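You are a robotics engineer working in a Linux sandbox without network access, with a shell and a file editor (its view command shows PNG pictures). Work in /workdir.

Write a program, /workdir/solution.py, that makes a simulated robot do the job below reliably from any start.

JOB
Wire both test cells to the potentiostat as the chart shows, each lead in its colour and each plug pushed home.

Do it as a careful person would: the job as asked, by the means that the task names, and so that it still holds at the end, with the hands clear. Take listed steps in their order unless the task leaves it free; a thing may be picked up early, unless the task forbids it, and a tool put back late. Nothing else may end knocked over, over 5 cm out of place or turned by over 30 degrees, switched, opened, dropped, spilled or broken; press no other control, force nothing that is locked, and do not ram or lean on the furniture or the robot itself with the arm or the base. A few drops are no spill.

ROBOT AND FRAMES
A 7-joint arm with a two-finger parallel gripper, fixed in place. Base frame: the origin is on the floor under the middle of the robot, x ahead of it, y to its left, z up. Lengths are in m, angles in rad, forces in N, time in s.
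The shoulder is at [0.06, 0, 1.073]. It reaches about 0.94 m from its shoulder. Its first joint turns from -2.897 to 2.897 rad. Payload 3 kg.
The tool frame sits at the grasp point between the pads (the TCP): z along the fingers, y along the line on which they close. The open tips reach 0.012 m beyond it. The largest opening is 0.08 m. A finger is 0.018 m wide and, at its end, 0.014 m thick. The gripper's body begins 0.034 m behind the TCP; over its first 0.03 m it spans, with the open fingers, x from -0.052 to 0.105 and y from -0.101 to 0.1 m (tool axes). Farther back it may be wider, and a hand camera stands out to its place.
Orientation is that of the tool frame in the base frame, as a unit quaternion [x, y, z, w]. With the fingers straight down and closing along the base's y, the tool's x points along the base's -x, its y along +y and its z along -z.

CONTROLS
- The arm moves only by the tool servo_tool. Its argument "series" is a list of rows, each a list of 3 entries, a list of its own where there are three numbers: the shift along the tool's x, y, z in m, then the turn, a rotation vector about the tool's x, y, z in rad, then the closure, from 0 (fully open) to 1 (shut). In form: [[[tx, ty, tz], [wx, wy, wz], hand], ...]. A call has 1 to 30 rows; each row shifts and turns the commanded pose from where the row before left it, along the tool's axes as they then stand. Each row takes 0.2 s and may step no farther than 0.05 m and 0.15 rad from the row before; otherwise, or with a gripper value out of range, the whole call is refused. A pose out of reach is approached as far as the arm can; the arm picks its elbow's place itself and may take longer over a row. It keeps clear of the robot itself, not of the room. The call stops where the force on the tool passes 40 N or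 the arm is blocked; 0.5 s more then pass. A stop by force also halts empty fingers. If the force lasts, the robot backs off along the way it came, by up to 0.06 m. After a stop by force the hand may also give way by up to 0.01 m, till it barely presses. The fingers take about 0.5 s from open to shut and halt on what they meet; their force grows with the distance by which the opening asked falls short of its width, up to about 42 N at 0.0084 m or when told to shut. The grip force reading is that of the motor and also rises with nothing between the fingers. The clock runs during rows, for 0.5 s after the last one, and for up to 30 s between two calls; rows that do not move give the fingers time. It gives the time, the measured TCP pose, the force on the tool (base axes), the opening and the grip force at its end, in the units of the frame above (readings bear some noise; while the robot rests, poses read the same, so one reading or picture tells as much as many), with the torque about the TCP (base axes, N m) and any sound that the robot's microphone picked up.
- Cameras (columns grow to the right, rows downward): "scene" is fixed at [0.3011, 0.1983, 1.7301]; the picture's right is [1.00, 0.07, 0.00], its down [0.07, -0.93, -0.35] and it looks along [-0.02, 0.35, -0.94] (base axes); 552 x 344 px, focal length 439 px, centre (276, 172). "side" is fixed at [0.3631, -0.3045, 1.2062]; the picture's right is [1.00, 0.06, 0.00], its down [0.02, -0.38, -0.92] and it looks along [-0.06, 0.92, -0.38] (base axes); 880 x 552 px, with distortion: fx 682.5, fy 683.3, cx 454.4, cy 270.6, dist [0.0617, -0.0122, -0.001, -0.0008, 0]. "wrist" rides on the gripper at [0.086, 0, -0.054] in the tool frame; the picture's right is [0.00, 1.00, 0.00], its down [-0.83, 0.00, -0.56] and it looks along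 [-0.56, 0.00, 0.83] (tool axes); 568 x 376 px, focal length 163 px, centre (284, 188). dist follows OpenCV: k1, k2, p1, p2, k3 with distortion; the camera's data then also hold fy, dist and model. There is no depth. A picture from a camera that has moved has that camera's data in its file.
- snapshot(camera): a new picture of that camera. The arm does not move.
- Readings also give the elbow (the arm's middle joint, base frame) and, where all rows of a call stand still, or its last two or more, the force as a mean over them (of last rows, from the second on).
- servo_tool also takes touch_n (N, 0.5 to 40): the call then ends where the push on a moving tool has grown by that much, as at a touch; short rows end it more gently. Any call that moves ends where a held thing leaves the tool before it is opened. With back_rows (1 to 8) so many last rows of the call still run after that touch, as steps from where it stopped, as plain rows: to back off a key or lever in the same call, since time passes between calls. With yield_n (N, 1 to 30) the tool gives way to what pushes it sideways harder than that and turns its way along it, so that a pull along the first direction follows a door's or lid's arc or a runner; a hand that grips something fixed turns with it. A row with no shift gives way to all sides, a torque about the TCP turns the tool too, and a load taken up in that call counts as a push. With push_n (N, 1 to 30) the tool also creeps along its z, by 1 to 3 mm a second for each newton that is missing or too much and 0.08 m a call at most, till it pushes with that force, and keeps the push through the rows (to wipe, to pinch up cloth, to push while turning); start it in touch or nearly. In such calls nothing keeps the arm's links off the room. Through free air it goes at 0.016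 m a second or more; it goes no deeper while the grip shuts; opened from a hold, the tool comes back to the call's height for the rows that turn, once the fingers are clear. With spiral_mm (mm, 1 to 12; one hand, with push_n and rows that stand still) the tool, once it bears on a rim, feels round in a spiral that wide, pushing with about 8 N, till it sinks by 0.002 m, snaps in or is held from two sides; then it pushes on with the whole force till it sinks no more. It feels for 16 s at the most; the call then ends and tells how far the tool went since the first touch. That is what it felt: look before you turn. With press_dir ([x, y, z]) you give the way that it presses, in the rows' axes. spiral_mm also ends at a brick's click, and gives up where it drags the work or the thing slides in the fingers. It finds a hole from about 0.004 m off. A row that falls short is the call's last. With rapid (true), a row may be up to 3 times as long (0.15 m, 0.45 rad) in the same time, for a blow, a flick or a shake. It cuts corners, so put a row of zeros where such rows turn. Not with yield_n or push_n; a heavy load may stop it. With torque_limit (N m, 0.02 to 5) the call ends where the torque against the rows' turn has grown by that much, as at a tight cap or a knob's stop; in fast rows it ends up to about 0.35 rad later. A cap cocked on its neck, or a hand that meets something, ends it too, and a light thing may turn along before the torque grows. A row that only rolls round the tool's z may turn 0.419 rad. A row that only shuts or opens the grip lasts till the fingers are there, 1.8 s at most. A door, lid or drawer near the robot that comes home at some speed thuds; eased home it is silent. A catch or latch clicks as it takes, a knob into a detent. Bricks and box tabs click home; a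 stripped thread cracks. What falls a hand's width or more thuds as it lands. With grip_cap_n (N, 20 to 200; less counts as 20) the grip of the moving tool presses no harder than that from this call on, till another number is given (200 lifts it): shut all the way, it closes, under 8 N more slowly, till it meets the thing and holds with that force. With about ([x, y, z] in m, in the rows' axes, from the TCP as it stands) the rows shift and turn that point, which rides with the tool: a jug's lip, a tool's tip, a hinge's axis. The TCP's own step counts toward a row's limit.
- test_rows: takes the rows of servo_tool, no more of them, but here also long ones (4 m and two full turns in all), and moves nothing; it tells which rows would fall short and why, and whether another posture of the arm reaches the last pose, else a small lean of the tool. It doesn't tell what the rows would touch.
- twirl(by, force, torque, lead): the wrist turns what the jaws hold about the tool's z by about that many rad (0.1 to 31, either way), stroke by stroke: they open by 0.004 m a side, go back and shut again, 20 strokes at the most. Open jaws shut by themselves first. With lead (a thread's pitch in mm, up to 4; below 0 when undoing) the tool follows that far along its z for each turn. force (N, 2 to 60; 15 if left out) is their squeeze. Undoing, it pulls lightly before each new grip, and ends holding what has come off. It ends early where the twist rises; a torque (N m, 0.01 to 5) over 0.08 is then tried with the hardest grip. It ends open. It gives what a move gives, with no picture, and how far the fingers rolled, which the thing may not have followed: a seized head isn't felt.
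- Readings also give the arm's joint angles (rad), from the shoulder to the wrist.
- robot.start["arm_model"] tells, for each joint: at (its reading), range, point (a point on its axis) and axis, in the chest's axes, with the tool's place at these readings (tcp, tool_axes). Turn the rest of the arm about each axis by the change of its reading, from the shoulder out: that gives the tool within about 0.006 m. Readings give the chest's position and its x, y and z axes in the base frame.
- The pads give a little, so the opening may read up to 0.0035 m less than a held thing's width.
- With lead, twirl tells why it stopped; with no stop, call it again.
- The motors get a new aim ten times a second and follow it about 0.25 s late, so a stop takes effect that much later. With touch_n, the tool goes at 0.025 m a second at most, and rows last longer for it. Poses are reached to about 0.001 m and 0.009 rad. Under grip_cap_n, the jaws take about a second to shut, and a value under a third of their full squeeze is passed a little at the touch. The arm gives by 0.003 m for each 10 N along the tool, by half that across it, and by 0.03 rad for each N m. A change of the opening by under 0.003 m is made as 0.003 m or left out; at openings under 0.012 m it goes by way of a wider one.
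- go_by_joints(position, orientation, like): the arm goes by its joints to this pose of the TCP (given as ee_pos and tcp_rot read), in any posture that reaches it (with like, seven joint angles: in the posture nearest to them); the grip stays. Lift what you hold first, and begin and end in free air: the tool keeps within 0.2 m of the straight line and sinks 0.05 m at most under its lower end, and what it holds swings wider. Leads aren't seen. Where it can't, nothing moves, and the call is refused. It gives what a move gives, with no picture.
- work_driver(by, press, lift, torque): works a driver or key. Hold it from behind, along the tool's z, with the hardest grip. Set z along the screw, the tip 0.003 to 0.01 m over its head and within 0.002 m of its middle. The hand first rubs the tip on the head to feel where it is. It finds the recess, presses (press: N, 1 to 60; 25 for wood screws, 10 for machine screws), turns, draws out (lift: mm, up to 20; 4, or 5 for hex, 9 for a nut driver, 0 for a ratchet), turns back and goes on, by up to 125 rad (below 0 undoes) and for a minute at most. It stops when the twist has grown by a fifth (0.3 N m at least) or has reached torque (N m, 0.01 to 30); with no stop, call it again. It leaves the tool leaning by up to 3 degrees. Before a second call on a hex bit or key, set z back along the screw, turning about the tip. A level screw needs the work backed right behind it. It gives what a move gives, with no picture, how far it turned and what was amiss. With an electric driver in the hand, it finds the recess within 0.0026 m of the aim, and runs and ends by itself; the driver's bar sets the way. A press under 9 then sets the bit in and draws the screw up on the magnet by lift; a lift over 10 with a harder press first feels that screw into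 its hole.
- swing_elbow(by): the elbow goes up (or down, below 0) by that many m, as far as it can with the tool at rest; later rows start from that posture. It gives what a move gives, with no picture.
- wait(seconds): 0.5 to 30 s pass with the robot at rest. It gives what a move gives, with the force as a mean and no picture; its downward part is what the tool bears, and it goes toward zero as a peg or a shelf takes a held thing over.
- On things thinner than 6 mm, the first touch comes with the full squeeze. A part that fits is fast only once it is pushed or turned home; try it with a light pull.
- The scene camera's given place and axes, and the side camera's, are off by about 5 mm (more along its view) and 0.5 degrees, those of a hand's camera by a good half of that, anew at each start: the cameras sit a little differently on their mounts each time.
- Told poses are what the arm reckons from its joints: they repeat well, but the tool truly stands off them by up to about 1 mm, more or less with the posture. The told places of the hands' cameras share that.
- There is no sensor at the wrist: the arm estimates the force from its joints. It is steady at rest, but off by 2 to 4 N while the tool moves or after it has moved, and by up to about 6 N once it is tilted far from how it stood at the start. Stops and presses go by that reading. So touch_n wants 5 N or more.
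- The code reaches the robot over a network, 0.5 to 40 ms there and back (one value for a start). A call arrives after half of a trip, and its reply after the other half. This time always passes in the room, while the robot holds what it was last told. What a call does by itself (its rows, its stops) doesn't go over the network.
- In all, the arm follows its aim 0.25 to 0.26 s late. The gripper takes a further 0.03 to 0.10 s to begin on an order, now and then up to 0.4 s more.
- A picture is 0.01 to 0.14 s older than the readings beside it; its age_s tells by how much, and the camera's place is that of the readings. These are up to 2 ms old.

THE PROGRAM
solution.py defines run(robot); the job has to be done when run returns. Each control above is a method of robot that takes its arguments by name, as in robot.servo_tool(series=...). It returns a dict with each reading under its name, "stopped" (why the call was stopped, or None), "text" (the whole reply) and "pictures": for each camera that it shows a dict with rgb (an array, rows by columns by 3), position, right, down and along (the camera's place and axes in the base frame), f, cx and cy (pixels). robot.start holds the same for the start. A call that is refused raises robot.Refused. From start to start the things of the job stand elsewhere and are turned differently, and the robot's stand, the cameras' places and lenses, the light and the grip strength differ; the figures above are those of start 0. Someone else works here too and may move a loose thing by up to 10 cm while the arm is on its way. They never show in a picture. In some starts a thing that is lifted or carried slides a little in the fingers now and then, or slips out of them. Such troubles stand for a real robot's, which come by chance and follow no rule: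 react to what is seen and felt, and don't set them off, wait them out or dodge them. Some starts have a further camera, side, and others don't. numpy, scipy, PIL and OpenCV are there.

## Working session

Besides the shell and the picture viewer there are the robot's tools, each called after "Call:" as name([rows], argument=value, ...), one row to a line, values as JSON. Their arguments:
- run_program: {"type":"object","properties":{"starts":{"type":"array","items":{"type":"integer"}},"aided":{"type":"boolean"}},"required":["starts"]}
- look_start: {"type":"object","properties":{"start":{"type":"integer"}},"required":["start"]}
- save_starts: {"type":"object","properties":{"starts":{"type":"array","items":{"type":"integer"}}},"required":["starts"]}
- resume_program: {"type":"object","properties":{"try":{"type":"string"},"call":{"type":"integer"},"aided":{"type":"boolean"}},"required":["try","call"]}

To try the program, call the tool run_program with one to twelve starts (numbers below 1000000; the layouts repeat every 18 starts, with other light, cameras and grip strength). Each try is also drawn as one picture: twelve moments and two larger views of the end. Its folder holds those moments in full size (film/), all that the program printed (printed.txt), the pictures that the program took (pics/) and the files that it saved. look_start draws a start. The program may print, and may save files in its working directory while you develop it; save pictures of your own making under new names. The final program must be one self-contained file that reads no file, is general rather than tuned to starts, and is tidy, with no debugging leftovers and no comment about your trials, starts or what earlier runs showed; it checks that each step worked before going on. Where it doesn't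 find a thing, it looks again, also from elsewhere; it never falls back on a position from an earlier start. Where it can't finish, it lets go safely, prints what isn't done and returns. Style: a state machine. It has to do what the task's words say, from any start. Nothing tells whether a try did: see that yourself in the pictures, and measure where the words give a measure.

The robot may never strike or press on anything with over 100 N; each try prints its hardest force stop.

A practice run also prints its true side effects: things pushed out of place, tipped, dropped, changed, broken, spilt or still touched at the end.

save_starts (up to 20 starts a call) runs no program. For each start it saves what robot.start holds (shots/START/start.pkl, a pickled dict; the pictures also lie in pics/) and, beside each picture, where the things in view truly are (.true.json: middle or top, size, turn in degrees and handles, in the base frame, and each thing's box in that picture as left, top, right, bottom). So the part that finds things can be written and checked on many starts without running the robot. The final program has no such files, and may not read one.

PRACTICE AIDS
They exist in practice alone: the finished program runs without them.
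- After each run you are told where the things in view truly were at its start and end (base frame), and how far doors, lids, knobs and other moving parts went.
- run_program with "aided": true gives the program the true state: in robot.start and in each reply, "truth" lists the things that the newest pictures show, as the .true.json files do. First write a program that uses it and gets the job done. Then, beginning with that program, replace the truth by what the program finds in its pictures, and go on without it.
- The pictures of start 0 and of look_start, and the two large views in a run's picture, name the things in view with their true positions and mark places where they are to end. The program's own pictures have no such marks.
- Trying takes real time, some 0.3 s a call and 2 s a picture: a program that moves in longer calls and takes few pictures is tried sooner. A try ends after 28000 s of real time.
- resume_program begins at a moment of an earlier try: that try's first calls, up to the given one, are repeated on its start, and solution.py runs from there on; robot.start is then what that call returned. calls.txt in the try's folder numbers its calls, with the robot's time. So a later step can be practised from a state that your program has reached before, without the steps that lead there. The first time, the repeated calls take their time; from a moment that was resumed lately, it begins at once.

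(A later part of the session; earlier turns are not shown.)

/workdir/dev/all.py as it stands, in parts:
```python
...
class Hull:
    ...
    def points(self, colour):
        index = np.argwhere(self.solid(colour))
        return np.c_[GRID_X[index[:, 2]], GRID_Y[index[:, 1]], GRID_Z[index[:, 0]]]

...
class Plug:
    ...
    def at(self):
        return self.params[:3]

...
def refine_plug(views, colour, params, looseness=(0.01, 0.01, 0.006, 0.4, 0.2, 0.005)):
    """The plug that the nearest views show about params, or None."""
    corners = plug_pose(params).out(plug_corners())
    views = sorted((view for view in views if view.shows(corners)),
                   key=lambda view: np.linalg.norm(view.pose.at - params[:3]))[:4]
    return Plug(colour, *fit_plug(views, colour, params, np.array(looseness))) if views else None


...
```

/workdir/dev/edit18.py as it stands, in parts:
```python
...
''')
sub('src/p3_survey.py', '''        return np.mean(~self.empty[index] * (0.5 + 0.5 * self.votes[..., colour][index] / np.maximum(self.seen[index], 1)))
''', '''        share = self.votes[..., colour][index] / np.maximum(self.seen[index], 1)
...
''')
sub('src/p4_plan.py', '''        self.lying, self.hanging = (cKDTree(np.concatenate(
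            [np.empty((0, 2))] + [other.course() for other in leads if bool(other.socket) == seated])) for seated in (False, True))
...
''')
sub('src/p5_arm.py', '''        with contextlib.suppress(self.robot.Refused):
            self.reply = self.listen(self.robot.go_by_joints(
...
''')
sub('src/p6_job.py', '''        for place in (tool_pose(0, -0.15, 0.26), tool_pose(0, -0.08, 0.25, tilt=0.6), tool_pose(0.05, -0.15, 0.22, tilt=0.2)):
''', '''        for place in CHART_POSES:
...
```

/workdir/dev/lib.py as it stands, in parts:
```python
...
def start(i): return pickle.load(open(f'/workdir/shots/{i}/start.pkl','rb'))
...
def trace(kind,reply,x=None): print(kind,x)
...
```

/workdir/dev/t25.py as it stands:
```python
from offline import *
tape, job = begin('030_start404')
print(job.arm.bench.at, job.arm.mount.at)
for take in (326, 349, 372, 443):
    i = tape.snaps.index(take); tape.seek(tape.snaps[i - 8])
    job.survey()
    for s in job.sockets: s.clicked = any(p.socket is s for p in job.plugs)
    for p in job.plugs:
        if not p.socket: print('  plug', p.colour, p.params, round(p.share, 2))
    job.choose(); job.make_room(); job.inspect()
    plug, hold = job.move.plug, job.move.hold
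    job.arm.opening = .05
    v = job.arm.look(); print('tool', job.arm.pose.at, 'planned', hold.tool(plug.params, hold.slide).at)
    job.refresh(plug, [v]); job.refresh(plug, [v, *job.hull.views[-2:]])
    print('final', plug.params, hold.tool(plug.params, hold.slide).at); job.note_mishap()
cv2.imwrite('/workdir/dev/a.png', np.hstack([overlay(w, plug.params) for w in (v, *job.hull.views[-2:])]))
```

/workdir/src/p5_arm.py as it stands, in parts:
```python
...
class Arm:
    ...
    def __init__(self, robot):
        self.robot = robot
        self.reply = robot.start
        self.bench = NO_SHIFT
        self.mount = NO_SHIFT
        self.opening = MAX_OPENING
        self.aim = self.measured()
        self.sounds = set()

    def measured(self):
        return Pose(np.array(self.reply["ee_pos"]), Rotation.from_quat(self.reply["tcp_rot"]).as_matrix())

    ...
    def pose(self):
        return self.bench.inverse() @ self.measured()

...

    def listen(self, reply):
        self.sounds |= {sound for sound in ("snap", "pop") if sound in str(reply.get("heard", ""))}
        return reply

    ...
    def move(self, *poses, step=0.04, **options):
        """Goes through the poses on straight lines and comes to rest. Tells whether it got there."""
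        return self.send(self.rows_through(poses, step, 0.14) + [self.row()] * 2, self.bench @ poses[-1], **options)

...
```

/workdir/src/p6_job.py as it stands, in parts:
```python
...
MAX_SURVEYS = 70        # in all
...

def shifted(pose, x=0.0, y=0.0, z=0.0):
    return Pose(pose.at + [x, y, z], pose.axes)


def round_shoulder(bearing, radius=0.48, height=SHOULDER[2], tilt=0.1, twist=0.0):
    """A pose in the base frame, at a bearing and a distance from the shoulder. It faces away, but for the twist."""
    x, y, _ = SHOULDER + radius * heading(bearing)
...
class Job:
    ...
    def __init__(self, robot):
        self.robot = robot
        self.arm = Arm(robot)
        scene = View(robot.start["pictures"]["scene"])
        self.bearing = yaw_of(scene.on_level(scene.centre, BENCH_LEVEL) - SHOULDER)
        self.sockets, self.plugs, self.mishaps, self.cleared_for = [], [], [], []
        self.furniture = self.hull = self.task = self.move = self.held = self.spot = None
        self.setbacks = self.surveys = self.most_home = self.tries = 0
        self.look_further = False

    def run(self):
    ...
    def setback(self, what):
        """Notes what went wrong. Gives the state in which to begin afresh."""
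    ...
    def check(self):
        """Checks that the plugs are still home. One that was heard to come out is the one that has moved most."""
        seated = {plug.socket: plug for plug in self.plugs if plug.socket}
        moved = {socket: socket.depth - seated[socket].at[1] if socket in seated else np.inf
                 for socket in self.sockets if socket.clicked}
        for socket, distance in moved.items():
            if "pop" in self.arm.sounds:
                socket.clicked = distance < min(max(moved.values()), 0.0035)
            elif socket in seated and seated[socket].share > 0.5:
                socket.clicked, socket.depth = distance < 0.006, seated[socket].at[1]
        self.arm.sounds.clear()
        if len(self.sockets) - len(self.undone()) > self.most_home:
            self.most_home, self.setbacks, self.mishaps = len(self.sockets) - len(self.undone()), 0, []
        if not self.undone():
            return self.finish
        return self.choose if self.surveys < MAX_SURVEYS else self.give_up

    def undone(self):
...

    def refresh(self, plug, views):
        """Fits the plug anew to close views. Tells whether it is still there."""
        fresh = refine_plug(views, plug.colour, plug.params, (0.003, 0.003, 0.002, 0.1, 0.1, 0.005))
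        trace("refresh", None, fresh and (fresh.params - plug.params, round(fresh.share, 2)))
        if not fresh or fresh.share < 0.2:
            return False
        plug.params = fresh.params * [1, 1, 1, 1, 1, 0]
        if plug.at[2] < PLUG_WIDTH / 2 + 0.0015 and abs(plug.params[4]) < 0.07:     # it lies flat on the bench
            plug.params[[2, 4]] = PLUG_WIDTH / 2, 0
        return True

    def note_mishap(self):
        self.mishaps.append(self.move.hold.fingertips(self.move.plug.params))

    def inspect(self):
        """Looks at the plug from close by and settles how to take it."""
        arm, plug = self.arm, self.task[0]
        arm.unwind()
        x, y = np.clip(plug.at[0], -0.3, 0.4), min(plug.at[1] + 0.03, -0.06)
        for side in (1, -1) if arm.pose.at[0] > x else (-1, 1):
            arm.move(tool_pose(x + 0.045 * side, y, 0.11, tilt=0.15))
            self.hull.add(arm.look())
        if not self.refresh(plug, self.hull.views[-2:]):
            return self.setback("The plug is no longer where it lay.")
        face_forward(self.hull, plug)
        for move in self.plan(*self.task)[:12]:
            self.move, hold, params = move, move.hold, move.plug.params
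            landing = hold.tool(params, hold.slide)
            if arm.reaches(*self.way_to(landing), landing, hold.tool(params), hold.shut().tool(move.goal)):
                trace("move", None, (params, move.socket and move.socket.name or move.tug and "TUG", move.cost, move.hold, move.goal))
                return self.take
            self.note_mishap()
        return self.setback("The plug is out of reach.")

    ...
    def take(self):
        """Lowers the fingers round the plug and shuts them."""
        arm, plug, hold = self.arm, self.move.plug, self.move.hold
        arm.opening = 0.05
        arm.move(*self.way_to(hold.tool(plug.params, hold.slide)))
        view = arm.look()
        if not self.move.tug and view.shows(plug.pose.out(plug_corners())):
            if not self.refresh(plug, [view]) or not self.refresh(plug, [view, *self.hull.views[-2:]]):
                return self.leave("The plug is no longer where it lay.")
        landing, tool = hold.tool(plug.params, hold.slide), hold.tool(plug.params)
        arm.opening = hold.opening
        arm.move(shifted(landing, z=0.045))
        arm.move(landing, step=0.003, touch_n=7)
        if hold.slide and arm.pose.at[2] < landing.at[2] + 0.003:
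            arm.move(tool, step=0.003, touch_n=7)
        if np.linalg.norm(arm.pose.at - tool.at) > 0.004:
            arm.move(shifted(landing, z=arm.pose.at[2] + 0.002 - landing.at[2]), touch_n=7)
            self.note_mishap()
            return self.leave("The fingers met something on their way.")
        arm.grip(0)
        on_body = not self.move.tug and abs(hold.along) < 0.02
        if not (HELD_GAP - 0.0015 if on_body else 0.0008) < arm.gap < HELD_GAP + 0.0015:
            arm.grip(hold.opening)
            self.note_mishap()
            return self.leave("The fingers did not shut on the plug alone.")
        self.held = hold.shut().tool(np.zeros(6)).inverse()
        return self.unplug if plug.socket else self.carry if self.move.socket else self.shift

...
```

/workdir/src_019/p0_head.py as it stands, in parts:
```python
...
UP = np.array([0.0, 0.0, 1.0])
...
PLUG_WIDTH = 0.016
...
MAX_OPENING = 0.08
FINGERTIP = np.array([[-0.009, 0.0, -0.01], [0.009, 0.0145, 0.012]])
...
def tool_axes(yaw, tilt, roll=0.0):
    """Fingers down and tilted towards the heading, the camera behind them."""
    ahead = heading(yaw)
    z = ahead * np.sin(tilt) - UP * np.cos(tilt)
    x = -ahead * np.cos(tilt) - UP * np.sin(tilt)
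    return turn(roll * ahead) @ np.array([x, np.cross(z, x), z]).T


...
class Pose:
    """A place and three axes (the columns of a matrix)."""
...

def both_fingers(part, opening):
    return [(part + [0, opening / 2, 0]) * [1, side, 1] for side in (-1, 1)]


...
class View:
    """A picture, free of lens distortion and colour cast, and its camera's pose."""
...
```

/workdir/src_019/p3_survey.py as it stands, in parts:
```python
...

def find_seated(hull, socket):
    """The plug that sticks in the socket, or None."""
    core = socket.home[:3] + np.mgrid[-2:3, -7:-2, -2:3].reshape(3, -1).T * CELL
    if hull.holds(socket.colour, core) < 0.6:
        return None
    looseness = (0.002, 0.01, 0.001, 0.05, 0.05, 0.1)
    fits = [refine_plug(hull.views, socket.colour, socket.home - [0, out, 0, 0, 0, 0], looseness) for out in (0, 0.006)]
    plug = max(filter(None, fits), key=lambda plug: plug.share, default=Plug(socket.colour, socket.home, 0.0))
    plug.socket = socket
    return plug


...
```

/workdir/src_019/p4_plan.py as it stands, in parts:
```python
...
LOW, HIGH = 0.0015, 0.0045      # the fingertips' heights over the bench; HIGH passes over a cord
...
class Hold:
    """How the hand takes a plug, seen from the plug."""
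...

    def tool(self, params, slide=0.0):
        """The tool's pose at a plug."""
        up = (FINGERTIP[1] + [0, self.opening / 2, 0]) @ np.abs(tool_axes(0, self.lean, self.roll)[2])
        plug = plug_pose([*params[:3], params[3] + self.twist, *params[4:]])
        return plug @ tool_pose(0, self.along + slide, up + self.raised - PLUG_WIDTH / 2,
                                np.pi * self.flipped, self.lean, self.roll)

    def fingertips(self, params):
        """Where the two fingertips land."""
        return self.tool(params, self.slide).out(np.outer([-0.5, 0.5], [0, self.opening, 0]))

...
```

```bash
cd /workdir; cp -r src src_030; python - <<'E'
def edit(p,pairs):
    s=open(p).read()
    for a,b in pairs:
        assert s.count(a)==1,a
        s=s.replace(a,b)
    open(p,'w').write(s)
edit('src/p0_head.py',[
('''def both_fingers(part, opening):
''','''def shifted(pose, x=0.0, y=0.0, z=0.0):
    return Pose(pose.at + [x, y, z], pose.axes)


def both_fingers(part, opening):
'''),
])
edit('src/p4_plan.py',[
('''        up = (FINGERTIP[1] + [0, self.opening / 2, 0]) @ np.abs(tool_axes(0, self.lean, self.roll)[2])
''','''        up = self.hang(tool_axes(0, self.lean, self.roll))
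'''),
('''    def tool(self, params, slide=0.0):
''','''    def hang(self, axes):
        """How far the fingertips reach below the TCP of a tool with these axes."""
        return (FINGERTIP[1] + [0, self.opening / 2, 0]) @ np.abs(axes[2])

    def tool(self, params, slide=0.0):
'''),
('''    def fingertips(self, params):
''','''    def off_bench(self, tool):
        """The tool's pose, raised if need be so that the fingertips stay off the bench."""
        return shifted(tool, z=max(0.0, min(self.raised, LOW) + self.hang(tool.axes) - tool.at[2]))

    def fingertips(self, params):
'''),
])
edit('src/p5_arm.py',[
('''        self.aim = self.measured()
        self.sounds = set()
''','''        self.aim = self.measured()
        self.camera_axes = self.aim.axes.T @ View(robot.start["pictures"]["wrist"]).told.axes
        self.sounds = set()
'''),
('''    def listen(self, reply):
''','''    def raise_bench(self, by):
        """Corrects the bench's level. The camera that measured it sits higher on the hand by as much."""
        self.bench = shifted(self.bench, z=by)
        self.mount = shifted(self.mount, *by * UP @ self.pose.axes @ self.camera_axes)

    def listen(self, reply):
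'''),
])
edit('src/p6_job.py',[
('''def shifted(pose, x=0.0, y=0.0, z=0.0):
    return Pose(pose.at + [x, y, z], pose.axes)


''',''),
('''self.move = self.held = self.spot = None
''','''self.move = self.landing = self.held = self.spot = None
'''),
('''        self.look_further = False
''','''        self.look_further = self.level_felt = False
'''),
('''        return self.choose if self.surveys < MAX_SURVEYS else self.give_up
''','''        if self.surveys >= MAX_SURVEYS:
            return self.give_up
        return self.choose if self.level_felt else self.feel

    def feel(self):
        """Touches the bench at three bare spots, as the pictures tell its level less well than the fingers need it."""
        arm, levels = self.arm, []
        leads = cKDTree(np.concatenate([self.hull.points(colour)[:, :2] for colour in range(3)]))
        arm.opening = 0.0
        for x in np.copysign(0.17, arm.pose.at[0]) * np.array([1, 0, -1]):
            spots = np.mgrid[x - 0.08:x + 0.08:0.01, -0.2:-0.08:0.01].reshape(2, -1).T
            tool = Hold(along=0.0, raised=0.0).tool([*spots[leads.query(spots)[0].argmax()], PLUG_WIDTH / 2, 0, 0, 0])
            if arm.move(shifted(tool, z=0.07), shifted(tool, z=0.025)):
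                arm.move(shifted(tool, z=-0.007), step=0.002, touch_n=7)
            levels.append(arm.pose.at[2] - tool.at[2])
            arm.move(shifted(tool, z=0.07))
        trace("levels", None, (arm.bench.at[2], np.array(levels)))
        if abs(np.median(levels)) > 0.005:
            self.sockets = []
            return self.setback("The bench was not felt where it was seen.")
        arm.raise_bench(np.median(levels))
        arm.opening, self.level_felt = MAX_OPENING, True
        return self.choose
'''),
('''    def refresh(self, plug, views):
        """Fits the plug anew to close views. Tells whether it is still there."""
        fresh = refine_plug(views, plug.colour, plug.params, (0.003, 0.003, 0.002, 0.1, 0.1, 0.005))
        trace("refresh", None, fresh and (fresh.params - plug.params, round(fresh.share, 2)))
        if not fresh or fresh.share < 0.2:
            return False
''','''    def refresh(self, plug, views):
        """Fits the plug anew to close views. Tells whether the last of them still shows it there."""
        for some in (views[-1:], views) if len(views) > 2 else (views,):
            fresh = refine_plug(some, plug.colour, plug.params, (0.003, 0.003, 0.002, 0.1, 0.1, 0.005))
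            trace("refresh", None, fresh and (fresh.params - plug.params, round(fresh.share, 2)))
            if not fresh or fresh.share < 0.2:
                return False
'''),
('''        self.mishaps.append(self.move.hold.fingertips(self.move.plug.params))
''','''        self.mishaps.append(self.landing)
'''),
('''            self.move, hold, params = move, move.hold, move.plug.params
''','''            hold, params = move.hold, move.plug.params
            self.move, self.landing = move, hold.fingertips(params)
'''),
('''            if not self.refresh(plug, [view]) or not self.refresh(plug, [view, *self.hull.views[-2:]]):
''','''            if not self.refresh(plug, [*self.hull.views[-2:], view]):
'''),
('''        landing, tool = hold.tool(plug.params, hold.slide), hold.tool(plug.params)
''','''        landing, tool = (hold.off_bench(hold.tool(plug.params, slide)) for slide in (hold.slide, 0.0))
'''),
])
E
dev/sum2.sh 032_start409 170 | grep -B1 -A1 SETBACK; grep -n -B8 "^SETBACK The fingers did" runs/032_start409/trace.txt | grep -E "refresh|gap" | cut -c1-150 | head -24
```

```text
[401] move ([-0.339, -0.064, 0.008 , 0.518, 'red socket 6', 10.385, 0.25, -0.011, 0.001, 0.04, -0.4, -0.03, 0.0, False), [-0.04 , -0.015 , 0.044, 0. )
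SETBACK The fingers did not shut on the plug alone.
[425] move ([-0.294, -0.137, 0.008 , 0.388 , 'TUG', 11.021, 0.05, 0.0, 0.001, 0.016, 0, 0.0, 0.0, False), [-0.281, -0.216, 0.008 , 0.388 )
SETBACK The fingers did not shut on the plug alone.
[450] move ([-0.307, -0.121, 0.008 , 0.386, 'TUG', 11.133, 0.05, 0.0, 0.001, 0.016, 0, 0.0, 0.0, False), [-0.294, -0.200, 0.008 , 0.386)
SETBACK The fingers did not shut on the plug alone.
[475] move ([-0.284, -0.156, 0.008 , 0.405, 'TUG', 11.530, 0.05, 0.0, 0.001, 0.016, 0, 0.0, 0.0, False), [-0.273, -0.225, 0.008 , 0.405)
SETBACK The fingers did not shut on the plug alone.
[498] move ([-0.308, -0.102, 0.008 , 0.437, 'TUG', 12.673, 0.05, 0.0, 0.001, 0.024, -0.4, 0.0, 0.0, False), [-0.294 , -0.181 , 0.008 , 0.037)
SETBACK A plug had to be drawn clear first.
[522] move ([-0.324, -0.079, 0.008 , 0.496, 'red socket 6', 6.881, 0.35, -0.011, 0.004, 0.023, 0, 0.0, 0.0, False), [-0.04 , -0.015 , 0.044, 0. )
1004-refresh (array([-0.0005,  0.0028, -0.0027, -0.0065, -0.0137,  0.0001]), np.float64(0.89))
1005-refresh (array([ 0.0003, -0.0026, -0.0003, -0.001 , -0.0414,  0.0002]), np.float64(0.78))
1006-  [408] t775.7 p[-0.0206, 0.7554, 0.7969] F[0.5, -0.6, 0.7] [0.48, -0.57, 0.48] gap0.0399   
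1007-  [409] t779.8 p[-0.0205, 0.7556, 0.7529] F[0.9, 0.4, 1.4] [0.84, 0.41, 1.32] gap0.0399  {'touch_n': 7} 
1008-  [410] t782.9 p[-0.0023, 0.7789, 0.7523] F[1.8, 2.1, 2.3] [1.73, 2.07, 2.3] gap0.0399  {'touch_n': 7} 
1009-  [411] t783.8 p[-0.0023, 0.7789, 0.7524] F[2.3, 2.3, 2.3] [2.16, 2.19, 2.19] gap0.0   
1010-  [412] t784.8 p[-0.0024, 0.779, 0.7526] F[1.9, 2.4, 2.1] [1.94, 2.37, 2.17] gap0.0399   
1063-  [432] t815.3 p[-0.0145, 0.7042, 0.8043] F[0.5, 1.6, 0.3] [0.3, 1.81, 0.36] gap0.0502   
1065-  [434] t816.5 p[-0.0145, 0.7044, 0.7952] F[2.4, 1.2, -0.7] [2.23, 1.32, -0.76] gap0.016   
1066-  [435] t820.6 p[-0.0143, 0.7056, 0.75] F[0.2, -0.6, 0.6] [0.16, -0.51, 0.51] gap0.016  {'touch_n': 7} 
1067-  [436] t821.5 p[-0.0144, 0.7057, 0.7502] F[0.3, -0.6, 0.8] [0.19, -0.55, 0.75] gap0.0   
1068-  [437] t822.4 p[-0.0143, 0.7051, 0.7502] F[0.0, -0.5, 0.6] [0.07, -0.53, 0.73] gap0.016   
1120-  [457] t852.2 p[-0.0129, 0.7238, 0.8055] F[1.6, 2.1, 2.0] [1.55, 1.95, 1.51] gap0.0502   
1122-  [459] t853.4 p[-0.0129, 0.724, 0.7948] F[0.9, 2.1, 0.9] [0.89, 2.31, 0.86] gap0.016   
1123-  [460] t857.3 p[-0.0127, 0.7245, 0.75] F[-0.3, 2.5, 1.1] [-0.39, 2.56, 1.01] gap0.016  {'touch_n': 7} 
1124-  [461] t858.2 p[-0.0128, 0.7246, 0.7502] F[-0.3, 2.8, 1.3] [-0.34, 2.66, 1.11] gap0.0   
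1125-  [462] t859.2 p[-0.0128, 0.7246, 0.7503] F[-0.5, 2.8, 1.0] [-0.43, 2.82, 1.07] gap0.016   
1176-  [480] t887.2 p[-0.0214, 0.6835, 0.8061] F[0.8, 2.7, 0.2] [0.76, 2.75, 0.0] gap0.0502   
1178-  [482] t888.4 p[-0.0214, 0.6836, 0.795] F[0.9, 2.0, 1.7] [0.85, 2.13, 1.58] gap0.016   
1179-  [483] t892.5 p[-0.0216, 0.6839, 0.7509] F[2.0, 2.5, 2.8] [1.96, 2.4, 2.76] gap0.016  {'touch_n': 7} 
1180-  [484] t893.4 p[-0.0215, 0.6839, 0.7509] F[1.9, 2.5, 2.7] [1.98, 2.43, 2.77] gap0.0   
1181-  [485] t894.4 p[-0.0215, 0.6838, 0.7509] F[1.9, 2.4, 2.9] [1.98, 2.44, 2.78] gap0.016   
```

```bash
cd /workdir; python - <<'E'
def edit(p,pairs):
    s=open(p).read()
    for a,b in pairs:
        assert s.count(a)==1,a
        s=s.replace(a,b)
    open(p,'w').write(s)
edit('src/p3_survey.py',[
('''def find_seated(hull, socket):
''','''def find_again(views, plug):
    """The plug as close views show it, or None if it is no longer there."""
    fresh = refine_plug(views, plug.colour, plug.params, (0.003, 0.003, 0.002, 0.1, 0.1, 0.005))
    trace("refresh", None, fresh and (fresh.params - plug.params, round(fresh.share, 2)))
    return fresh if fresh and fresh.share >= 0.2 else None


def find_seated(hull, socket):
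'''),
])
edit('src/p6_job.py',[
('''        """Fits the plug anew to close views. Tells whether the last of them still shows it there."""
        for some in (views[-1:], views) if len(views) > 2 else (views,):
            fresh = refine_plug(some, plug.colour, plug.params, (0.003, 0.003, 0.002, 0.1, 0.1, 0.005))
            trace("refresh", None, fresh and (fresh.params - plug.params, round(fresh.share, 2)))
            if not fresh or fresh.share < 0.2:
                return False
''','''        """Fits the plug anew to several close views. Tells whether it is still there."""
        fresh = find_again(views, plug)
        if not fresh:
            return False
'''),
('''            if not self.refresh(plug, [*self.hull.views[-2:], view]):
''','''            if not find_again([view], plug) or not self.refresh(plug, [view, *self.hull.views[-2:]]):
'''),
('''        trace("levels", None, (arm.bench.at[2], np.array(levels)))
''','''        trace("levels", None, (arm.bench.at[2], np.array(levels)))
        arm.opening = MAX_OPENING
'''),
('''        arm.opening, self.level_felt = MAX_OPENING, True
''','''        self.level_felt = True
'''),
])
E
dev/final.sh; dev/mk.sh; cd dev; python t25.py 2>&1 | grep -E "^(refresh|Trace|[A-Za-z]*Error)" | cut -c1-150 | head -5
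```

```text
1673 lines; longest 120
undefined set()
refresh (array([ 0.0004,  0.0006, -0.0008, -0.0099,  0.0031,  0.0002]), np.float64(0.56))
refresh (array([-0.0094,  0.0192, -0.0136,  0.0094,  0.1424,  0.0001]), np.float64(0.72))
refresh (array([-0.0009,  0.0016, -0.0016, -0.0304,  0.0538,  0.0001]), np.float64(0.28))
refresh (array([-0.0003, -0.0002,  0.0003, -0.0014,  0.0088,  0.    ]), np.float64(0.59))
refresh (array([-0.0097,  0.0201, -0.0136,  0.0146,  0.1393,  0.0001]), np.float64(0.67))
```

Call:
run_program(starts=[404,408,409,422,423,424,425,426,427,428,429,430], aided=true)

```text
start 404: the program ran to its end; ended at 920 s after 516 calls; force stops 0; side effects: none; picture: runs/034_start404/film.png
truly, at the start (base frame, m): green lead middle [0.434, 0.536, 0.74]; green plug middle [0.545, 0.52, 0.743], turned -114.0 degrees; green plug middle [0.52, 0.465, 0.743], turned -114.0 degrees; blue lead middle [0.406, 0.392, 0.739]; blue plug middle [0.518, 0.4, 0.743], turned -102.0 degrees; blue plug middle [0.506, 0.341, 0.743], turned -102.0 degrees; red lead middle [0.367, 0.554, 0.739]; red plug middle [0.44, 0.639, 0.743], turned -56.0 degrees; red plug middle [0.474, 0.589, 0.743], turned -56.0 degrees; green lead middle [0.402, 0.058, 0.739]; green plug middle [0.51, 0.028, 0.743], turned -122.0 degrees; green plug middle [0.479, -0.023, 0.743], turned -122.0 degrees; blue lead middle [0.434, 0.231, 0.74]; blue plug middle [0.538, 0.28, 0.743], turned -78.0 degrees; blue plug middle [0.542, 0.224, 0.743], turned -76.0 degrees; red lead middle [0.446, 0.159, 0.74]
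truly, at the end (base frame, m): green lead middle [0.513, 0.506, 0.757]; green plug middle [0.613, 0.58, 0.78], turned -90.0 degrees; green plug middle [0.613, 0.435, 0.78], turned -90.0 degrees; blue lead middle [0.525, 0.507, 0.761]; blue plug middle [0.613, 0.62, 0.78], turned -89.0 degrees; blue plug middle [0.613, 0.395, 0.78], turned -90.0 degrees; red lead middle [0.52, 0.45, 0.77]; red plug middle [0.613, 0.355, 0.78], turned -90.0 degrees; red plug middle [0.613, 0.54, 0.78], turned -90.0 degrees; green lead middle [0.525, 0.185, 0.774]; green plug middle [0.613, 0.09, 0.78], turned -90.0 degrees; green plug middle [0.613, 0.275, 0.78], turned -90.0 degrees; blue lead middle [0.526, 0.123, 0.758]; blue plug middle [0.613, 0.235, 0.78], turned -90.0 degrees; blue plug middle [0.613, 0.01, 0.78], turned -90.0 degrees; red lead middle [0.528, 0.106, 0.796]
A plug had to be drawn clear first.
A plug had to be drawn clear first.
Both cells are wired and all plugs are home.

start 408: the program ran to its end; ended at 751 s after 415 calls; force stops 1, the hardest at 40 N; side effects: none; picture: runs/034_start408/film.png
truly, at the start (base frame, m): green lead middle [0.375, 0.466, 0.739]; green plug middle [0.494, 0.473, 0.743], turned -97.0 degrees; green plug middle [0.468, 0.428, 0.743], turned -93.0 degrees; blue lead middle [0.444, 0.341, 0.739]; blue plug middle [0.556, 0.345, 0.743], turned -104.0 degrees; blue plug middle [0.543, 0.286, 0.743], turned -104.0 degrees; red lead middle [0.41, 0.634, 0.739]; red plug middle [0.519, 0.61, 0.743], turned -118.0 degrees; red plug middle [0.492, 0.556, 0.743], turned -118.0 degrees; green lead middle [0.368, 0.035, 0.739]; green plug middle [0.477, 0.01, 0.743], turned -119.0 degrees; green plug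 middle [0.448, -0.042, 0.743], turned -119.0 degrees; blue lead middle [0.393, 0.2, 0.739]; blue plug middle [0.499, 0.237, 0.743], turned -86.0 degrees; blue plug middle [0.503, 0.177, 0.743], turned -86.0 degrees; red lead middle [0.454, 0.048, 0.745]
truly, at the end (base frame, m): green lead middle [0.513, 0.458, 0.758]; green plug middle [0.613, 0.53, 0.78], turned -90.0 degrees; green plug middle [0.613, 0.385, 0.78], turned -90.0 degrees; blue lead middle [0.523, 0.458, 0.764]; blue plug middle [0.613, 0.57, 0.78], turned -90.0 degrees; blue plug middle [0.613, 0.345, 0.78], turned -90.0 degrees; red lead middle [0.526, 0.398, 0.778]; red plug middle [0.613, 0.305, 0.78], turned -90.0 degrees; red plug middle [0.613, 0.49, 0.78], turned -90.0 degrees; green lead middle [0.525, 0.134, 0.781]; green plug middle [0.613, 0.04, 0.78], turned -90.0 degrees; green plug middle [0.613, 0.225, 0.78], turned -90.0 degrees; blue lead middle [0.523, 0.073, 0.767]; blue plug middle [0.613, 0.185, 0.78], turned -90.0 degrees; blue plug middle [0.613, -0.04, 0.78], turned -90.0 degrees; red lead middle [0.513, 0.07, 0.759]
Both cells are wired and all plugs are home.

start 409: the program ran to its end; ended at 1021 s after 525 calls; force stops 0; side effects: none; picture: runs/034_start409/film.png
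truly, at the start (base frame, m): green lead middle [0.016, 0.521, 0.739]; green plug middle [0.054, 0.626, 0.743], turned -36.0 degrees; green plug middle [0.103, 0.591, 0.743], turned -36.0 degrees; blue lead middle [0.112, 0.45, 0.739]; blue plug middle [0.158, 0.552, 0.743], turned -40.0 degrees; blue plug middle [0.204, 0.514, 0.743], turned -40.0 degrees; red lead middle [-0.092, 0.779, 0.738]; red plug middle [0.011, 0.821, 0.743], turned -83.0 degrees; red plug middle [0.019, 0.762, 0.743], turned -83.0 degrees; green lead middle [0.388, 0.252, 0.739]; green plug middle [0.417, 0.361, 0.743], turned -31.0 degrees; green plug middle [0.468, 0.33, 0.743], turned -31.0 degrees; blue lead middle [0.238, 0.415, 0.739]; blue plug middle [0.277, 0.519, 0.743], turned -35.0 degrees; blue plug middle [0.327, 0.485, 0.743], turned -35.0 degrees; red lead middle [0.277, 0.296, 0.739]
truly, at the end (base frame, m): green lead middle [0.075, 0.651, 0.757]; green plug middle [0.094, 0.773, 0.78], turned -45.0 degrees; green plug middle [0.197, 0.67, 0.78], turned -45.0 degrees; blue lead middle [0.097, 0.673, 0.772]; blue plug middle [0.225, 0.642, 0.78], turned -46.0 degrees; blue plug middle [0.066, 0.801, 0.78], turned -45.0 degrees; red lead middle [0.127, 0.619, 0.775]; red plug middle [0.253, 0.614, 0.78], turned -45.0 degrees; red plug middle [0.122, 0.744, 0.78], turned -45.0 degrees; green lead middle [0.319, 0.432, 0.776]; green plug middle [0.44, 0.426, 0.78], turned -45.0 degrees; green plug middle [0.31, 0.557, 0.78], turned -45.0 degrees; blue lead middle [0.352, 0.394, 0.772]; blue plug middle [0.497, 0.37, 0.78], turned -45.0 degrees; blue plug middle [0.338, 0.529, 0.78], turned -45.0 degrees; red lead middle [0.348, 0.377, 0.758]
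The plug does not sit in the fingers as it should.
Both cells are wired and all plugs are home.

start 422: the program ran to its end; ended at 895 s after 468 calls; force stops 0; side effects: none; picture: runs/034_start422/film.png
truly, at the start (base frame, m): green lead middle [0.434, 0.536, 0.74]; green plug middle [0.545, 0.52, 0.743], turned -114.0 degrees; green plug middle [0.52, 0.465, 0.743], turned -114.0 degrees; blue lead middle [0.406, 0.392, 0.739]; blue plug middle [0.518, 0.4, 0.743], turned -102.0 degrees; blue plug middle [0.506, 0.341, 0.743], turned -102.0 degrees; red lead middle [0.367, 0.554, 0.739]; red plug middle [0.44, 0.639, 0.743], turned -56.0 degrees; red plug middle [0.474, 0.589, 0.743], turned -56.0 degrees; green lead middle [0.402, 0.058, 0.739]; green plug middle [0.51, 0.028, 0.743], turned -122.0 degrees; green plug middle [0.479, -0.023, 0.743], turned -122.0 degrees; blue lead middle [0.434, 0.231, 0.74]; blue plug middle [0.538, 0.28, 0.743], turned -78.0 degrees; blue plug middle [0.542, 0.224, 0.743], turned -76.0 degrees; red lead middle [0.446, 0.159, 0.74]
truly, at the end (base frame, m): green lead middle [0.513, 0.507, 0.757]; green plug middle [0.613, 0.58, 0.78], turned -90.0 degrees; green plug middle [0.613, 0.435, 0.78], turned -90.0 degrees; blue lead middle [0.525, 0.508, 0.762]; blue plug middle [0.613, 0.62, 0.78], turned -90.0 degrees; blue plug middle [0.613, 0.395, 0.78], turned -91.0 degrees; red lead middle [0.519, 0.45, 0.77]; red plug middle [0.613, 0.355, 0.78], turned -91.0 degrees; red plug middle [0.613, 0.54, 0.78], turned -90.0 degrees; green lead middle [0.523, 0.182, 0.779]; green plug middle [0.613, 0.09, 0.78], turned -90.0 degrees; green plug middle [0.613, 0.275, 0.78], turned -90.0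 degrees; blue lead middle [0.524, 0.123, 0.764]; blue plug middle [0.613, 0.235, 0.78], turned -90.0 degrees; blue plug middle [0.613, 0.01, 0.78], turned -90.0 degrees; red lead middle [0.513, 0.123, 0.758]
A plug had to be drawn clear first.
Both cells are wired and all plugs are home.

start 423: the program ran to its end; ended at 982 s after 554 calls; force stops 2, the hardest at 40 N; side effects: none; picture: runs/034_start423/film.png
truly, at the start (base frame, m): green lead middle [0.587, 0.058, 0.739]; green plug middle [0.679, -0.007, 0.743], turned -141.0 degrees; green plug middle [0.632, -0.045, 0.743], turned -141.0 degrees; blue lead middle [0.562, -0.074, 0.739]; blue plug middle [0.668, -0.112, 0.743], turned -125.0 degrees; blue plug middle [0.634, -0.161, 0.743], turned -125.0 degrees; red lead middle [0.696, 0.113, 0.739]; red plug middle [0.801, 0.073, 0.743], turned -126.0 degrees; red plug middle [0.765, 0.025, 0.743], turned -126.0 degrees; green lead middle [0.238, -0.34, 0.739]; green plug middle [0.347, -0.368, 0.743], turned -120.0 degrees; green plug middle [0.316, -0.42, 0.743], turned -120.0 degrees; blue lead middle [0.451, -0.185, 0.739]; blue plug middle [0.561, -0.201, 0.743], turned -113.0 degrees; blue plug middle [0.541, -0.253, 0.743], turned -114.0 degrees; red lead middle [0.344, -0.309, 0.74]
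truly, at the end (base frame, m): green lead middle [0.686, -0.039, 0.757]; green plug middle [0.808, -0.059, 0.78], turned -135.0 degrees; green plug middle [0.706, -0.161, 0.78], turned -135.0 degrees; blue lead middle [0.694, -0.046, 0.764]; blue plug middle [0.836, -0.03, 0.78], turned -135.0 degrees; blue plug middle [0.677, -0.189, 0.78], turned -135.0 degrees; red lead middle [0.653, -0.089, 0.778]; red plug middle [0.649, -0.218, 0.78], turned -135.0 degrees; red plug middle [0.78, -0.087, 0.78], turned -135.0 degrees; green lead middle [0.466, -0.278, 0.78]; green plug middle [0.462, -0.405, 0.78], turned -135.0 degrees; green plug middle [0.593, -0.274, 0.78], turned -135.0 degrees; blue lead middle [0.421, -0.318, 0.766]; blue plug middle [0.564, -0.303, 0.78], turned -135.0 degrees; blue plug middle [0.405, -0.462, 0.78], turned -135.0 degrees; red lead middle [0.424, -0.32, 0.763]
A plug had to be drawn clear first.
Both cells are wired and all plugs are home.

start 424: the program ran to its end; ended at 1193 s after 695 calls; force stops 0; side effects: none; picture: runs/034_start424/film.png
truly, at the start (base frame, m): green lead middle [0.008, 0.5, 0.739]; green plug middle [0.029, 0.611, 0.743], turned -26.0 degrees; green plug middle [0.082, 0.584, 0.743], turned -26.0 degrees; blue lead middle [0.15, 0.506, 0.739]; blue plug middle [0.179, 0.615, 0.743], turned -31.0 degrees; blue plug middle [0.231, 0.584, 0.743], turned -31.0 degrees; red lead middle [-0.108, 0.66, 0.739]; red plug middle [-0.028, 0.739, 0.743], turned -61.0 degrees; red plug middle [0.001, 0.686, 0.743], turned -61.0 degrees; green lead middle [0.27, 0.222, 0.739]; green plug middle [0.36, 0.289, 0.743], turned -69.0 degrees; green plug middle [0.381, 0.233, 0.743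], turned -69.0 degrees; blue lead middle [0.201, 0.45, 0.743]; blue plug middle [0.255, 0.548, 0.743], turned -45.0 degrees; blue plug middle [0.298, 0.506, 0.743], turned -45.0 degrees; red lead middle [0.19, 0.321, 0.739]
truly, at the end (base frame, m): green lead middle [0.074, 0.651, 0.757]; green plug middle [0.094, 0.773, 0.78], turned -45.0 degrees; green plug middle [0.197, 0.67, 0.78], turned -45.0 degrees; blue lead middle [0.081, 0.659, 0.764]; blue plug middle [0.066, 0.801, 0.78], turned -45.0 degrees; blue plug middle [0.225, 0.642, 0.78], turned -46.0 degrees; red lead middle [0.125, 0.617, 0.778]; red plug middle [0.253, 0.614, 0.78], turned -45.0 degrees; red plug middle [0.122, 0.744, 0.78], turned -45.0 degrees; green lead middle [0.345, 0.433, 0.779]; green plug middle [0.44, 0.426, 0.78], turned -45.0 degrees; green plug middle [0.31, 0.557, 0.78], turned -45.0 degrees; blue lead middle [0.351, 0.388, 0.766]; blue plug middle [0.338, 0.529, 0.78], turned -45.0 degrees; blue plug middle [0.497, 0.37, 0.78], turned -45.0 degrees; red lead middle [0.349, 0.376, 0.759]
Both cells are wired and all plugs are home.

start 425: the program ran to its end; ended at 806 s after 522 calls; force stops 1, the hardest at 40 N; side effects: none; picture: runs/034_start425/film.png
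truly, at the start (base frame, m): green lead middle [0.068, 0.526, 0.739]; green plug middle [0.118, 0.626, 0.743], turned -42.0 degrees; green plug middle [0.163, 0.586, 0.743], turned -42.0 degrees; blue lead middle [0.161, 0.446, 0.739]; blue plug middle [0.2, 0.551, 0.743], turned -36.0 degrees; blue plug middle [0.249, 0.516, 0.743], turned -36.0 degrees; red lead middle [-0.093, 0.554, 0.738]; red plug middle [-0.029, 0.646, 0.743], turned -50.0 degrees; red plug middle [0.009, 0.6, 0.743], turned -50.0 degrees; green lead middle [0.329, 0.177, 0.739]; green plug middle [0.402, 0.262, 0.743], turned -56.0 degrees; green plug middle [0.435, 0.213, 0.743], turned -56.0 degrees; blue lead middle [0.229, 0.333, 0.739]; blue plug middle [0.257, 0.441, 0.743], turned -30.0 degrees; blue plug middle [0.309, 0.411, 0.743], turned -30.0 degrees; red lead middle [0.267, 0.258, 0.739]
truly, at the end (base frame, m): green lead middle [0.11, 0.616, 0.757]; green plug middle [0.129, 0.738, 0.78], turned -45.0 degrees; green plug middle [0.232, 0.635, 0.78], turned -46.0 degrees; blue lead middle [0.117, 0.623, 0.763]; blue plug middle [0.101, 0.766, 0.78], turned -45.0 degrees; blue plug middle [0.26, 0.607, 0.78], turned -45.0 degrees; red lead middle [0.161, 0.581, 0.778]; red plug middle [0.288, 0.578, 0.78], turned -45.0 degrees; red plug middle [0.157, 0.709, 0.78], turned -45.0 degrees; green lead middle [0.347, 0.392, 0.78]; green plug middle [0.476, 0.391, 0.78], turned -45.0 degrees; green plug middle [0.345, 0.522, 0.78], turned -45.0 degrees; blue lead middle [0.389, 0.351, 0.765]; blue plug middle [0.373, 0.493, 0.78], turned -45.0 degrees; blue plug middle [0.532, 0.335, 0.78], turned -45.0 degrees; red lead middle [0.381, 0.343, 0.759]
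Both cells are wired and all plugs are home.

start 426: the program ran to its end; ended at 755 s after 412 calls; force stops 0; side effects: none; picture: runs/034_start426/film.png
truly, at the start (base frame, m): green lead middle [0.375, 0.466, 0.739]; green plug middle [0.494, 0.473, 0.743], turned -97.0 degrees; green plug middle [0.468, 0.428, 0.743], turned -93.0 degrees; blue lead middle [0.444, 0.341, 0.739]; blue plug middle [0.556, 0.345, 0.743], turned -104.0 degrees; blue plug middle [0.543, 0.286, 0.743], turned -104.0 degrees; red lead middle [0.41, 0.634, 0.739]; red plug middle [0.519, 0.61, 0.743], turned -118.0 degrees; red plug middle [0.492, 0.556, 0.743], turned -118.0 degrees; green lead middle [0.368, 0.035, 0.739]; green plug middle [0.477, 0.01, 0.743], turned -119.0 degrees; green plug middle [0.448, -0.042, 0.743], turned -119.0 degrees; blue lead middle [0.393, 0.2, 0.739]; blue plug middle [0.499, 0.237, 0.743], turned -86.0 degrees; blue plug middle [0.503, 0.177, 0.743], turned -86.0 degrees; red lead middle [0.454, 0.048, 0.745]
truly, at the end (base frame, m): green lead middle [0.513, 0.457, 0.757]; green plug middle [0.613, 0.53, 0.78], turned -90.0 degrees; green plug middle [0.613, 0.385, 0.78], turned -91.0 degrees; blue lead middle [0.524, 0.458, 0.763]; blue plug middle [0.613, 0.57, 0.78], turned -90.0 degrees; blue plug middle [0.613, 0.345, 0.78], turned -90.0 degrees; red lead middle [0.526, 0.398, 0.777]; red plug middle [0.613, 0.305, 0.78], turned -90.0 degrees; red plug middle [0.613, 0.49, 0.78], turned -90.0 degrees; green lead middle [0.528, 0.134, 0.781]; green plug middle [0.613, 0.04, 0.78], turned -90.0 degrees; green plug middle [0.613, 0.225, 0.78], turned -89.0 degrees; blue lead middle [0.522, 0.071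, 0.771]; blue plug middle [0.613, 0.185, 0.78], turned -90.0 degrees; blue plug middle [0.613, -0.04, 0.78], turned -90.0 degrees; red lead middle [0.513, 0.071, 0.761]
Both cells are wired and all plugs are home.

start 427: the program ran to its end; ended at 1059 s after 583 calls; force stops 1, the hardest at 40 N; side effects: none; picture: runs/034_start427/film.png
truly, at the start (base frame, m): green lead middle [0.016, 0.521, 0.739]; green plug middle [0.054, 0.626, 0.743], turned -36.0 degrees; green plug middle [0.103, 0.591, 0.743], turned -36.0 degrees; blue lead middle [0.112, 0.45, 0.739]; blue plug middle [0.158, 0.552, 0.743], turned -40.0 degrees; blue plug middle [0.204, 0.514, 0.743], turned -40.0 degrees; red lead middle [-0.092, 0.779, 0.738]; red plug middle [0.011, 0.821, 0.743], turned -83.0 degrees; red plug middle [0.019, 0.762, 0.743], turned -83.0 degrees; green lead middle [0.388, 0.252, 0.739]; green plug middle [0.417, 0.361, 0.743], turned -31.0 degrees; green plug middle [0.468, 0.33, 0.743], turned -31.0 degrees; blue lead middle [0.238, 0.415, 0.739]; blue plug middle [0.277, 0.519, 0.743], turned -35.0 degrees; blue plug middle [0.327, 0.485, 0.743], turned -35.0 degrees; red lead middle [0.277, 0.296, 0.739]
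truly, at the end (base frame, m): green lead middle [0.075, 0.651, 0.757]; green plug middle [0.094, 0.773, 0.78], turned -45.0 degrees; green plug middle [0.197, 0.67, 0.78], turned -45.0 degrees; blue lead middle [0.082, 0.659, 0.763]; blue plug middle [0.066, 0.801, 0.78], turned -45.0 degrees; blue plug middle [0.225, 0.642, 0.78], turned -45.0 degrees; red lead middle [0.124, 0.617, 0.778]; red plug middle [0.253, 0.614, 0.78], turned -46.0 degrees; red plug middle [0.122, 0.744, 0.78], turned -45.0 degrees; green lead middle [0.325, 0.434, 0.773]; green plug middle [0.44, 0.426, 0.78], turned -45.0 degrees; green plug middle [0.31, 0.557, 0.78], turned -45.0 degrees; blue lead middle [0.351, 0.393, 0.771]; blue plug middle [0.497, 0.37, 0.78], turned -45.0 degrees; blue plug middle [0.338, 0.529, 0.78], turned -45.0 degrees; red lead middle [0.345, 0.379, 0.758]
The plug stuck before it was home.
A plug had to be drawn clear first.
Both cells are wired and all plugs are home.

start 428: the program ran to its end; ended at 950 s after 604 calls; force stops 0; side effects: none; picture: runs/034_start428/film.png
truly, at the start (base frame, m): green lead middle [0.441, 0.424, 0.739]; green plug middle [0.544, 0.468, 0.743], turned -83.0 degrees; green plug middle [0.551, 0.408, 0.743], turned -83.0 degrees; blue lead middle [0.434, 0.301, 0.74]; blue plug middle [0.535, 0.343, 0.743], turned -84.0 degrees; blue plug middle [0.547, 0.289, 0.743], turned -83.0 degrees; red lead middle [0.327, 0.588, 0.738]; red plug middle [0.436, 0.561, 0.743], turned -119.0 degrees; red plug middle [0.407, 0.509, 0.743], turned -119.0 degrees; green lead middle [0.431, -0.075, 0.739]; green plug middle [0.523, -0.011, 0.743], turned -71.0 degrees; green plug middle [0.543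, -0.068, 0.743], turned -71.0 degrees; blue lead middle [0.461, 0.234, 0.74]; blue plug middle [0.568, 0.237, 0.743], turned -108.0 degrees; blue plug middle [0.563, 0.175, 0.743], turned -105.0 degrees; red lead middle [0.429, 0.066, 0.739]
truly, at the end (base frame, m): green lead middle [0.513, 0.458, 0.757]; green plug middle [0.613, 0.53, 0.78], turned -90.0 degrees; green plug middle [0.613, 0.385, 0.78], turned -91.0 degrees; blue lead middle [0.524, 0.458, 0.763]; blue plug middle [0.613, 0.57, 0.78], turned -90.0 degrees; blue plug middle [0.613, 0.345, 0.78], turned -90.0 degrees; red lead middle [0.525, 0.397, 0.778]; red plug middle [0.613, 0.305, 0.78], turned -90.0 degrees; red plug middle [0.613, 0.49, 0.78], turned -90.0 degrees; green lead middle [0.525, 0.131, 0.779]; green plug middle [0.613, 0.04, 0.78], turned -90.0 degrees; green plug middle [0.613, 0.225, 0.78], turned -90.0 degrees; blue lead middle [0.524, 0.072, 0.763]; blue plug middle [0.613, 0.185, 0.78], turned -90.0 degrees; blue plug middle [0.613, -0.04, 0.78], turned -90.0 degrees; red lead middle [0.513, 0.074, 0.758]
Both cells are wired and all plugs are home.

start 429: the program ran to its end; ended at 845 s after 468 calls; force stops 1, the hardest at 40 N; side effects: none; picture: runs/034_start429/film.png
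truly, at the start (base frame, m): green lead middle [0.078, 0.617, 0.739]; green plug middle [0.154, 0.7, 0.743], turned -58.0 degrees; green plug middle [0.185, 0.649, 0.743], turned -58.0 degrees; blue lead middle [0.169, 0.514, 0.739]; blue plug middle [0.237, 0.604, 0.743], turned -53.0 degrees; blue plug middle [0.273, 0.556, 0.743], turned -53.0 degrees; red lead middle [-0.04, 0.641, 0.739]; red plug middle [0.023, 0.734, 0.743], turned -50.0 degrees; red plug middle [0.062, 0.688, 0.743], turned -50.0 degrees; green lead middle [0.412, 0.268, 0.739]; green plug middle [0.508, 0.325, 0.743], turned -75.0 degrees; green plug middle [0.524, 0.267, 0.743], turned -75.0 degrees; blue lead middle [0.27, 0.365, 0.739]; blue plug middle [0.31, 0.47, 0.743], turned -36.0 degrees; blue plug middle [0.358, 0.434, 0.743], turned -36.0 degrees; red lead middle [0.365, 0.253, 0.74]
truly, at the end (base frame, m): green lead middle [0.145, 0.651, 0.757]; green plug middle [0.165, 0.773, 0.78], turned -45.0 degrees; green plug middle [0.267, 0.67, 0.78], turned -45.0 degrees; blue lead middle [0.153, 0.659, 0.763]; blue plug middle [0.137, 0.801, 0.78], turned -45.0 degrees; blue plug middle [0.296, 0.642, 0.78], turned -45.0 degrees; red lead middle [0.196, 0.617, 0.777]; red plug middle [0.324, 0.614, 0.78], turned -45.0 degrees; red plug middle [0.193, 0.744, 0.78], turned -45.0 degrees; green lead middle [0.383, 0.429, 0.779]; green plug middle [0.511, 0.426, 0.78], turned -45.0 degrees; green plug middle [0.381, 0.557, 0.78], turned -45.0 degrees; blue lead middle [0.425, 0.386, 0.764]; blue plug middle [0.409, 0.529, 0.78], turned -45.0 degrees; blue plug middle [0.568, 0.37, 0.78], turned -45.0 degrees; red lead middle [0.417, 0.379, 0.758]
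Both cells are wired and all plugs are home.

start 430: the program ran to its end; ended at 1009 s after 526 calls; force stops 0; side effects: none; picture: runs/034_start430/film.png
truly, at the start (base frame, m): green lead middle [0.035, 0.484, 0.739]; green plug middle [0.067, 0.592, 0.743], turned -33.0 degrees; green plug middle [0.118, 0.559, 0.743], turned -33.0 degrees; blue lead middle [0.147, 0.501, 0.739]; blue plug middle [0.178, 0.609, 0.743], turned -32.0 degrees; blue plug middle [0.229, 0.578, 0.743], turned -32.0 degrees; red lead middle [0.021, 0.611, 0.739]; red plug middle [0.028, 0.723, 0.743], turned -19.0 degrees; red plug middle [0.085, 0.704, 0.743], turned -19.0 degrees; green lead middle [0.382, 0.173, 0.74]; green plug middle [0.442, 0.269, 0.743], turned -48.0 degrees; green plug middle [0.482, 0.222, 0.743], turned -48.0 degrees; blue lead middle [0.171, 0.398, 0.739]; blue plug middle [0.271, 0.449, 0.743], turned -78.0 degrees; blue plug middle [0.283, 0.39, 0.743], turned -78.0 degrees; red lead middle [0.373, 0.267, 0.739]
truly, at the end (base frame, m): green lead middle [0.11, 0.616, 0.757]; green plug middle [0.129, 0.737, 0.78], turned -45.0 degrees; green plug middle [0.232, 0.635, 0.78], turned -45.0 degrees; blue lead middle [0.116, 0.625, 0.762]; blue plug middle [0.101, 0.766, 0.78], turned -45.0 degrees; blue plug middle [0.26, 0.607, 0.78], turned -46.0 degrees; red lead middle [0.16, 0.581, 0.777]; red plug middle [0.288, 0.578, 0.78], turned -45.0 degrees; red plug middle [0.158, 0.709, 0.78], turned -45.0 degrees; green lead middle [0.348, 0.393, 0.778]; green plug middle [0.476, 0.391, 0.78], turned -45.0 degrees; green plug middle [0.345, 0.522, 0.78], turned -45.0 degrees; blue lead middle [0.389, 0.351, 0.764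]; blue plug middle [0.373, 0.493, 0.78], turned -45.0 degrees; blue plug middle [0.532, 0.334, 0.78], turned -45.0 degrees; red lead middle [0.382, 0.343, 0.758]
Both cells are wired and all plugs are home.
```

```bash
cd /workdir; for d in runs/034_*; do echo -n "${d#runs/034_start} "; grep "^levels" $d/trace.txt | sed 's/np.float64//'; awk '/^STATE/{s=$2} /passed its limit/{print "    ", s, substr($0,1,130)}' $d/trace.txt; done; grep -A10 "STATE feel" runs/034_start423/trace.txt | cut -c1-150
```

```text
404 levels ((0.735539712158939), array([0.0001, 0.    , 0.    ]))
408 levels ((0.7329731524331002), array([0.0022, 0.0022, 0.0021]))
     feel   [38] t57.6 p[0.4262, 0.1256, 0.7489] F[-1.0, -0.1, 0.7]  gap0.0  {'touch_n': 7} stopped in row 13: the force on the tool passed 
409 levels ((0.7364742522526987), array([-0.0027, -0.0023, -0.0024]))
422 levels ((0.7351075745134714), array([-0.0002,  0.0002,  0.0001]))
423 levels ((0.7347584069929441), array([0.0002, 0.001 , 0.0003]))
     feel   [35] t49.5 p[0.4938, -0.1209, 0.7496] F[-0.3, -0.5, 0.5]  gap0.0  {'touch_n': 7} stopped in row 14: the force on the tool passed
     feel   [36] t50.1 p[0.4944, -0.1206, 0.749] F[0.2, 1.2, -1.3]  gap0.0   stopped in row 1: the force on the tool passed its limit at 40 
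424 levels ((0.7348078345967644), array([0.001 , 0.0011, 0.0011]))
425 levels ((0.7350385784269158), array([0.0003, 0.0003, 0.0004]))
     feel   [34] t43.9 p[0.0571, 0.6441, 0.7492] F[-0.2, 1.3, 3.1]  gap0.0  {'touch_n': 7} stopped in row 14: the force on the tool passed i
426 levels ((0.7346962257229082), array([0.0008, 0.0006, 0.0005]))
427 levels ((0.7352028583149713), array([-0.0006, -0.0005, -0.0003]))
     insert   [221] t402.8 p[0.4352, 0.4203, 0.7856] F[-1.7, -3.3, -2.0]  gap0.0146  {'push_n': 24, 'about': [-0.02304335452919671, -0.0006739
428 levels ((0.7345402566132739), array([0.0003, 0.0008, 0.0007]))
429 levels ((0.7352421190559805), array([0.    , 0.    , 0.0005]))
     feel   [40] t64.1 p[0.1132, 0.559, 0.7496] F[1.8, -0.3, -0.4]  gap0.0  {'touch_n': 7} stopped in row 15: the force on the tool passed i
430 levels ((0.7351539649272146), array([ 0.0001, -0.0001,  0.0001]))
STATE feel
  [31] t38.6 p[0.7345, -0.0225, 0.7735] F[1.2, -1.4, 0.2] [1.4, -1.42, -0.22] gap0.0   
  [32] t42.2 p[0.7346, -0.0221, 0.7488] F[1.0, 0.1, -0.7]  gap0.0  {'touch_n': 7} stopped in row 16: the force on the tool changed by as much as was a
  [33] t43.5 p[0.7352, -0.0224, 0.8183] F[1.1, -1.2, 0.2] [0.61, -0.97, 0.3] gap0.0   
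  [34] t46.2 p[0.4949, -0.1216, 0.7726] F[0.1, -0.5, 0.4] [0.35, -0.45, -0.25] gap0.0   
  [35] t49.5 p[0.4938, -0.1209, 0.7496] F[-0.3, -0.5, 0.5]  gap0.0  {'touch_n': 7} stopped in row 14: the force on the tool passed its limit at 40 N (
  [36] t50.1 p[0.4944, -0.1206, 0.749] F[0.2, 1.2, -1.3]  gap0.0   stopped in row 1: the force on the tool passed its limit at 40 N (the readings are 
  [37] t52.4 p[0.4028, -0.256, 0.7741] F[1.1, -0.8, -1.4] [1.18, -1.0, -1.01] gap0.0   
  [38] t56.1 p[0.4025, -0.2555, 0.7489] F[0.6, -0.2, 2.4]  gap0.0  {'touch_n': 7} stopped in row 16: the force on the tool changed by as much as was a
  [39] t57.6 p[0.4024, -0.2557, 0.8189] F[1.0, -1.3, -0.5] [1.36, -1.02, -0.89] gap0.0   
levels (np.float64(0.7347584069929441), array([0.0002, 0.001 , 0.0003]))
```

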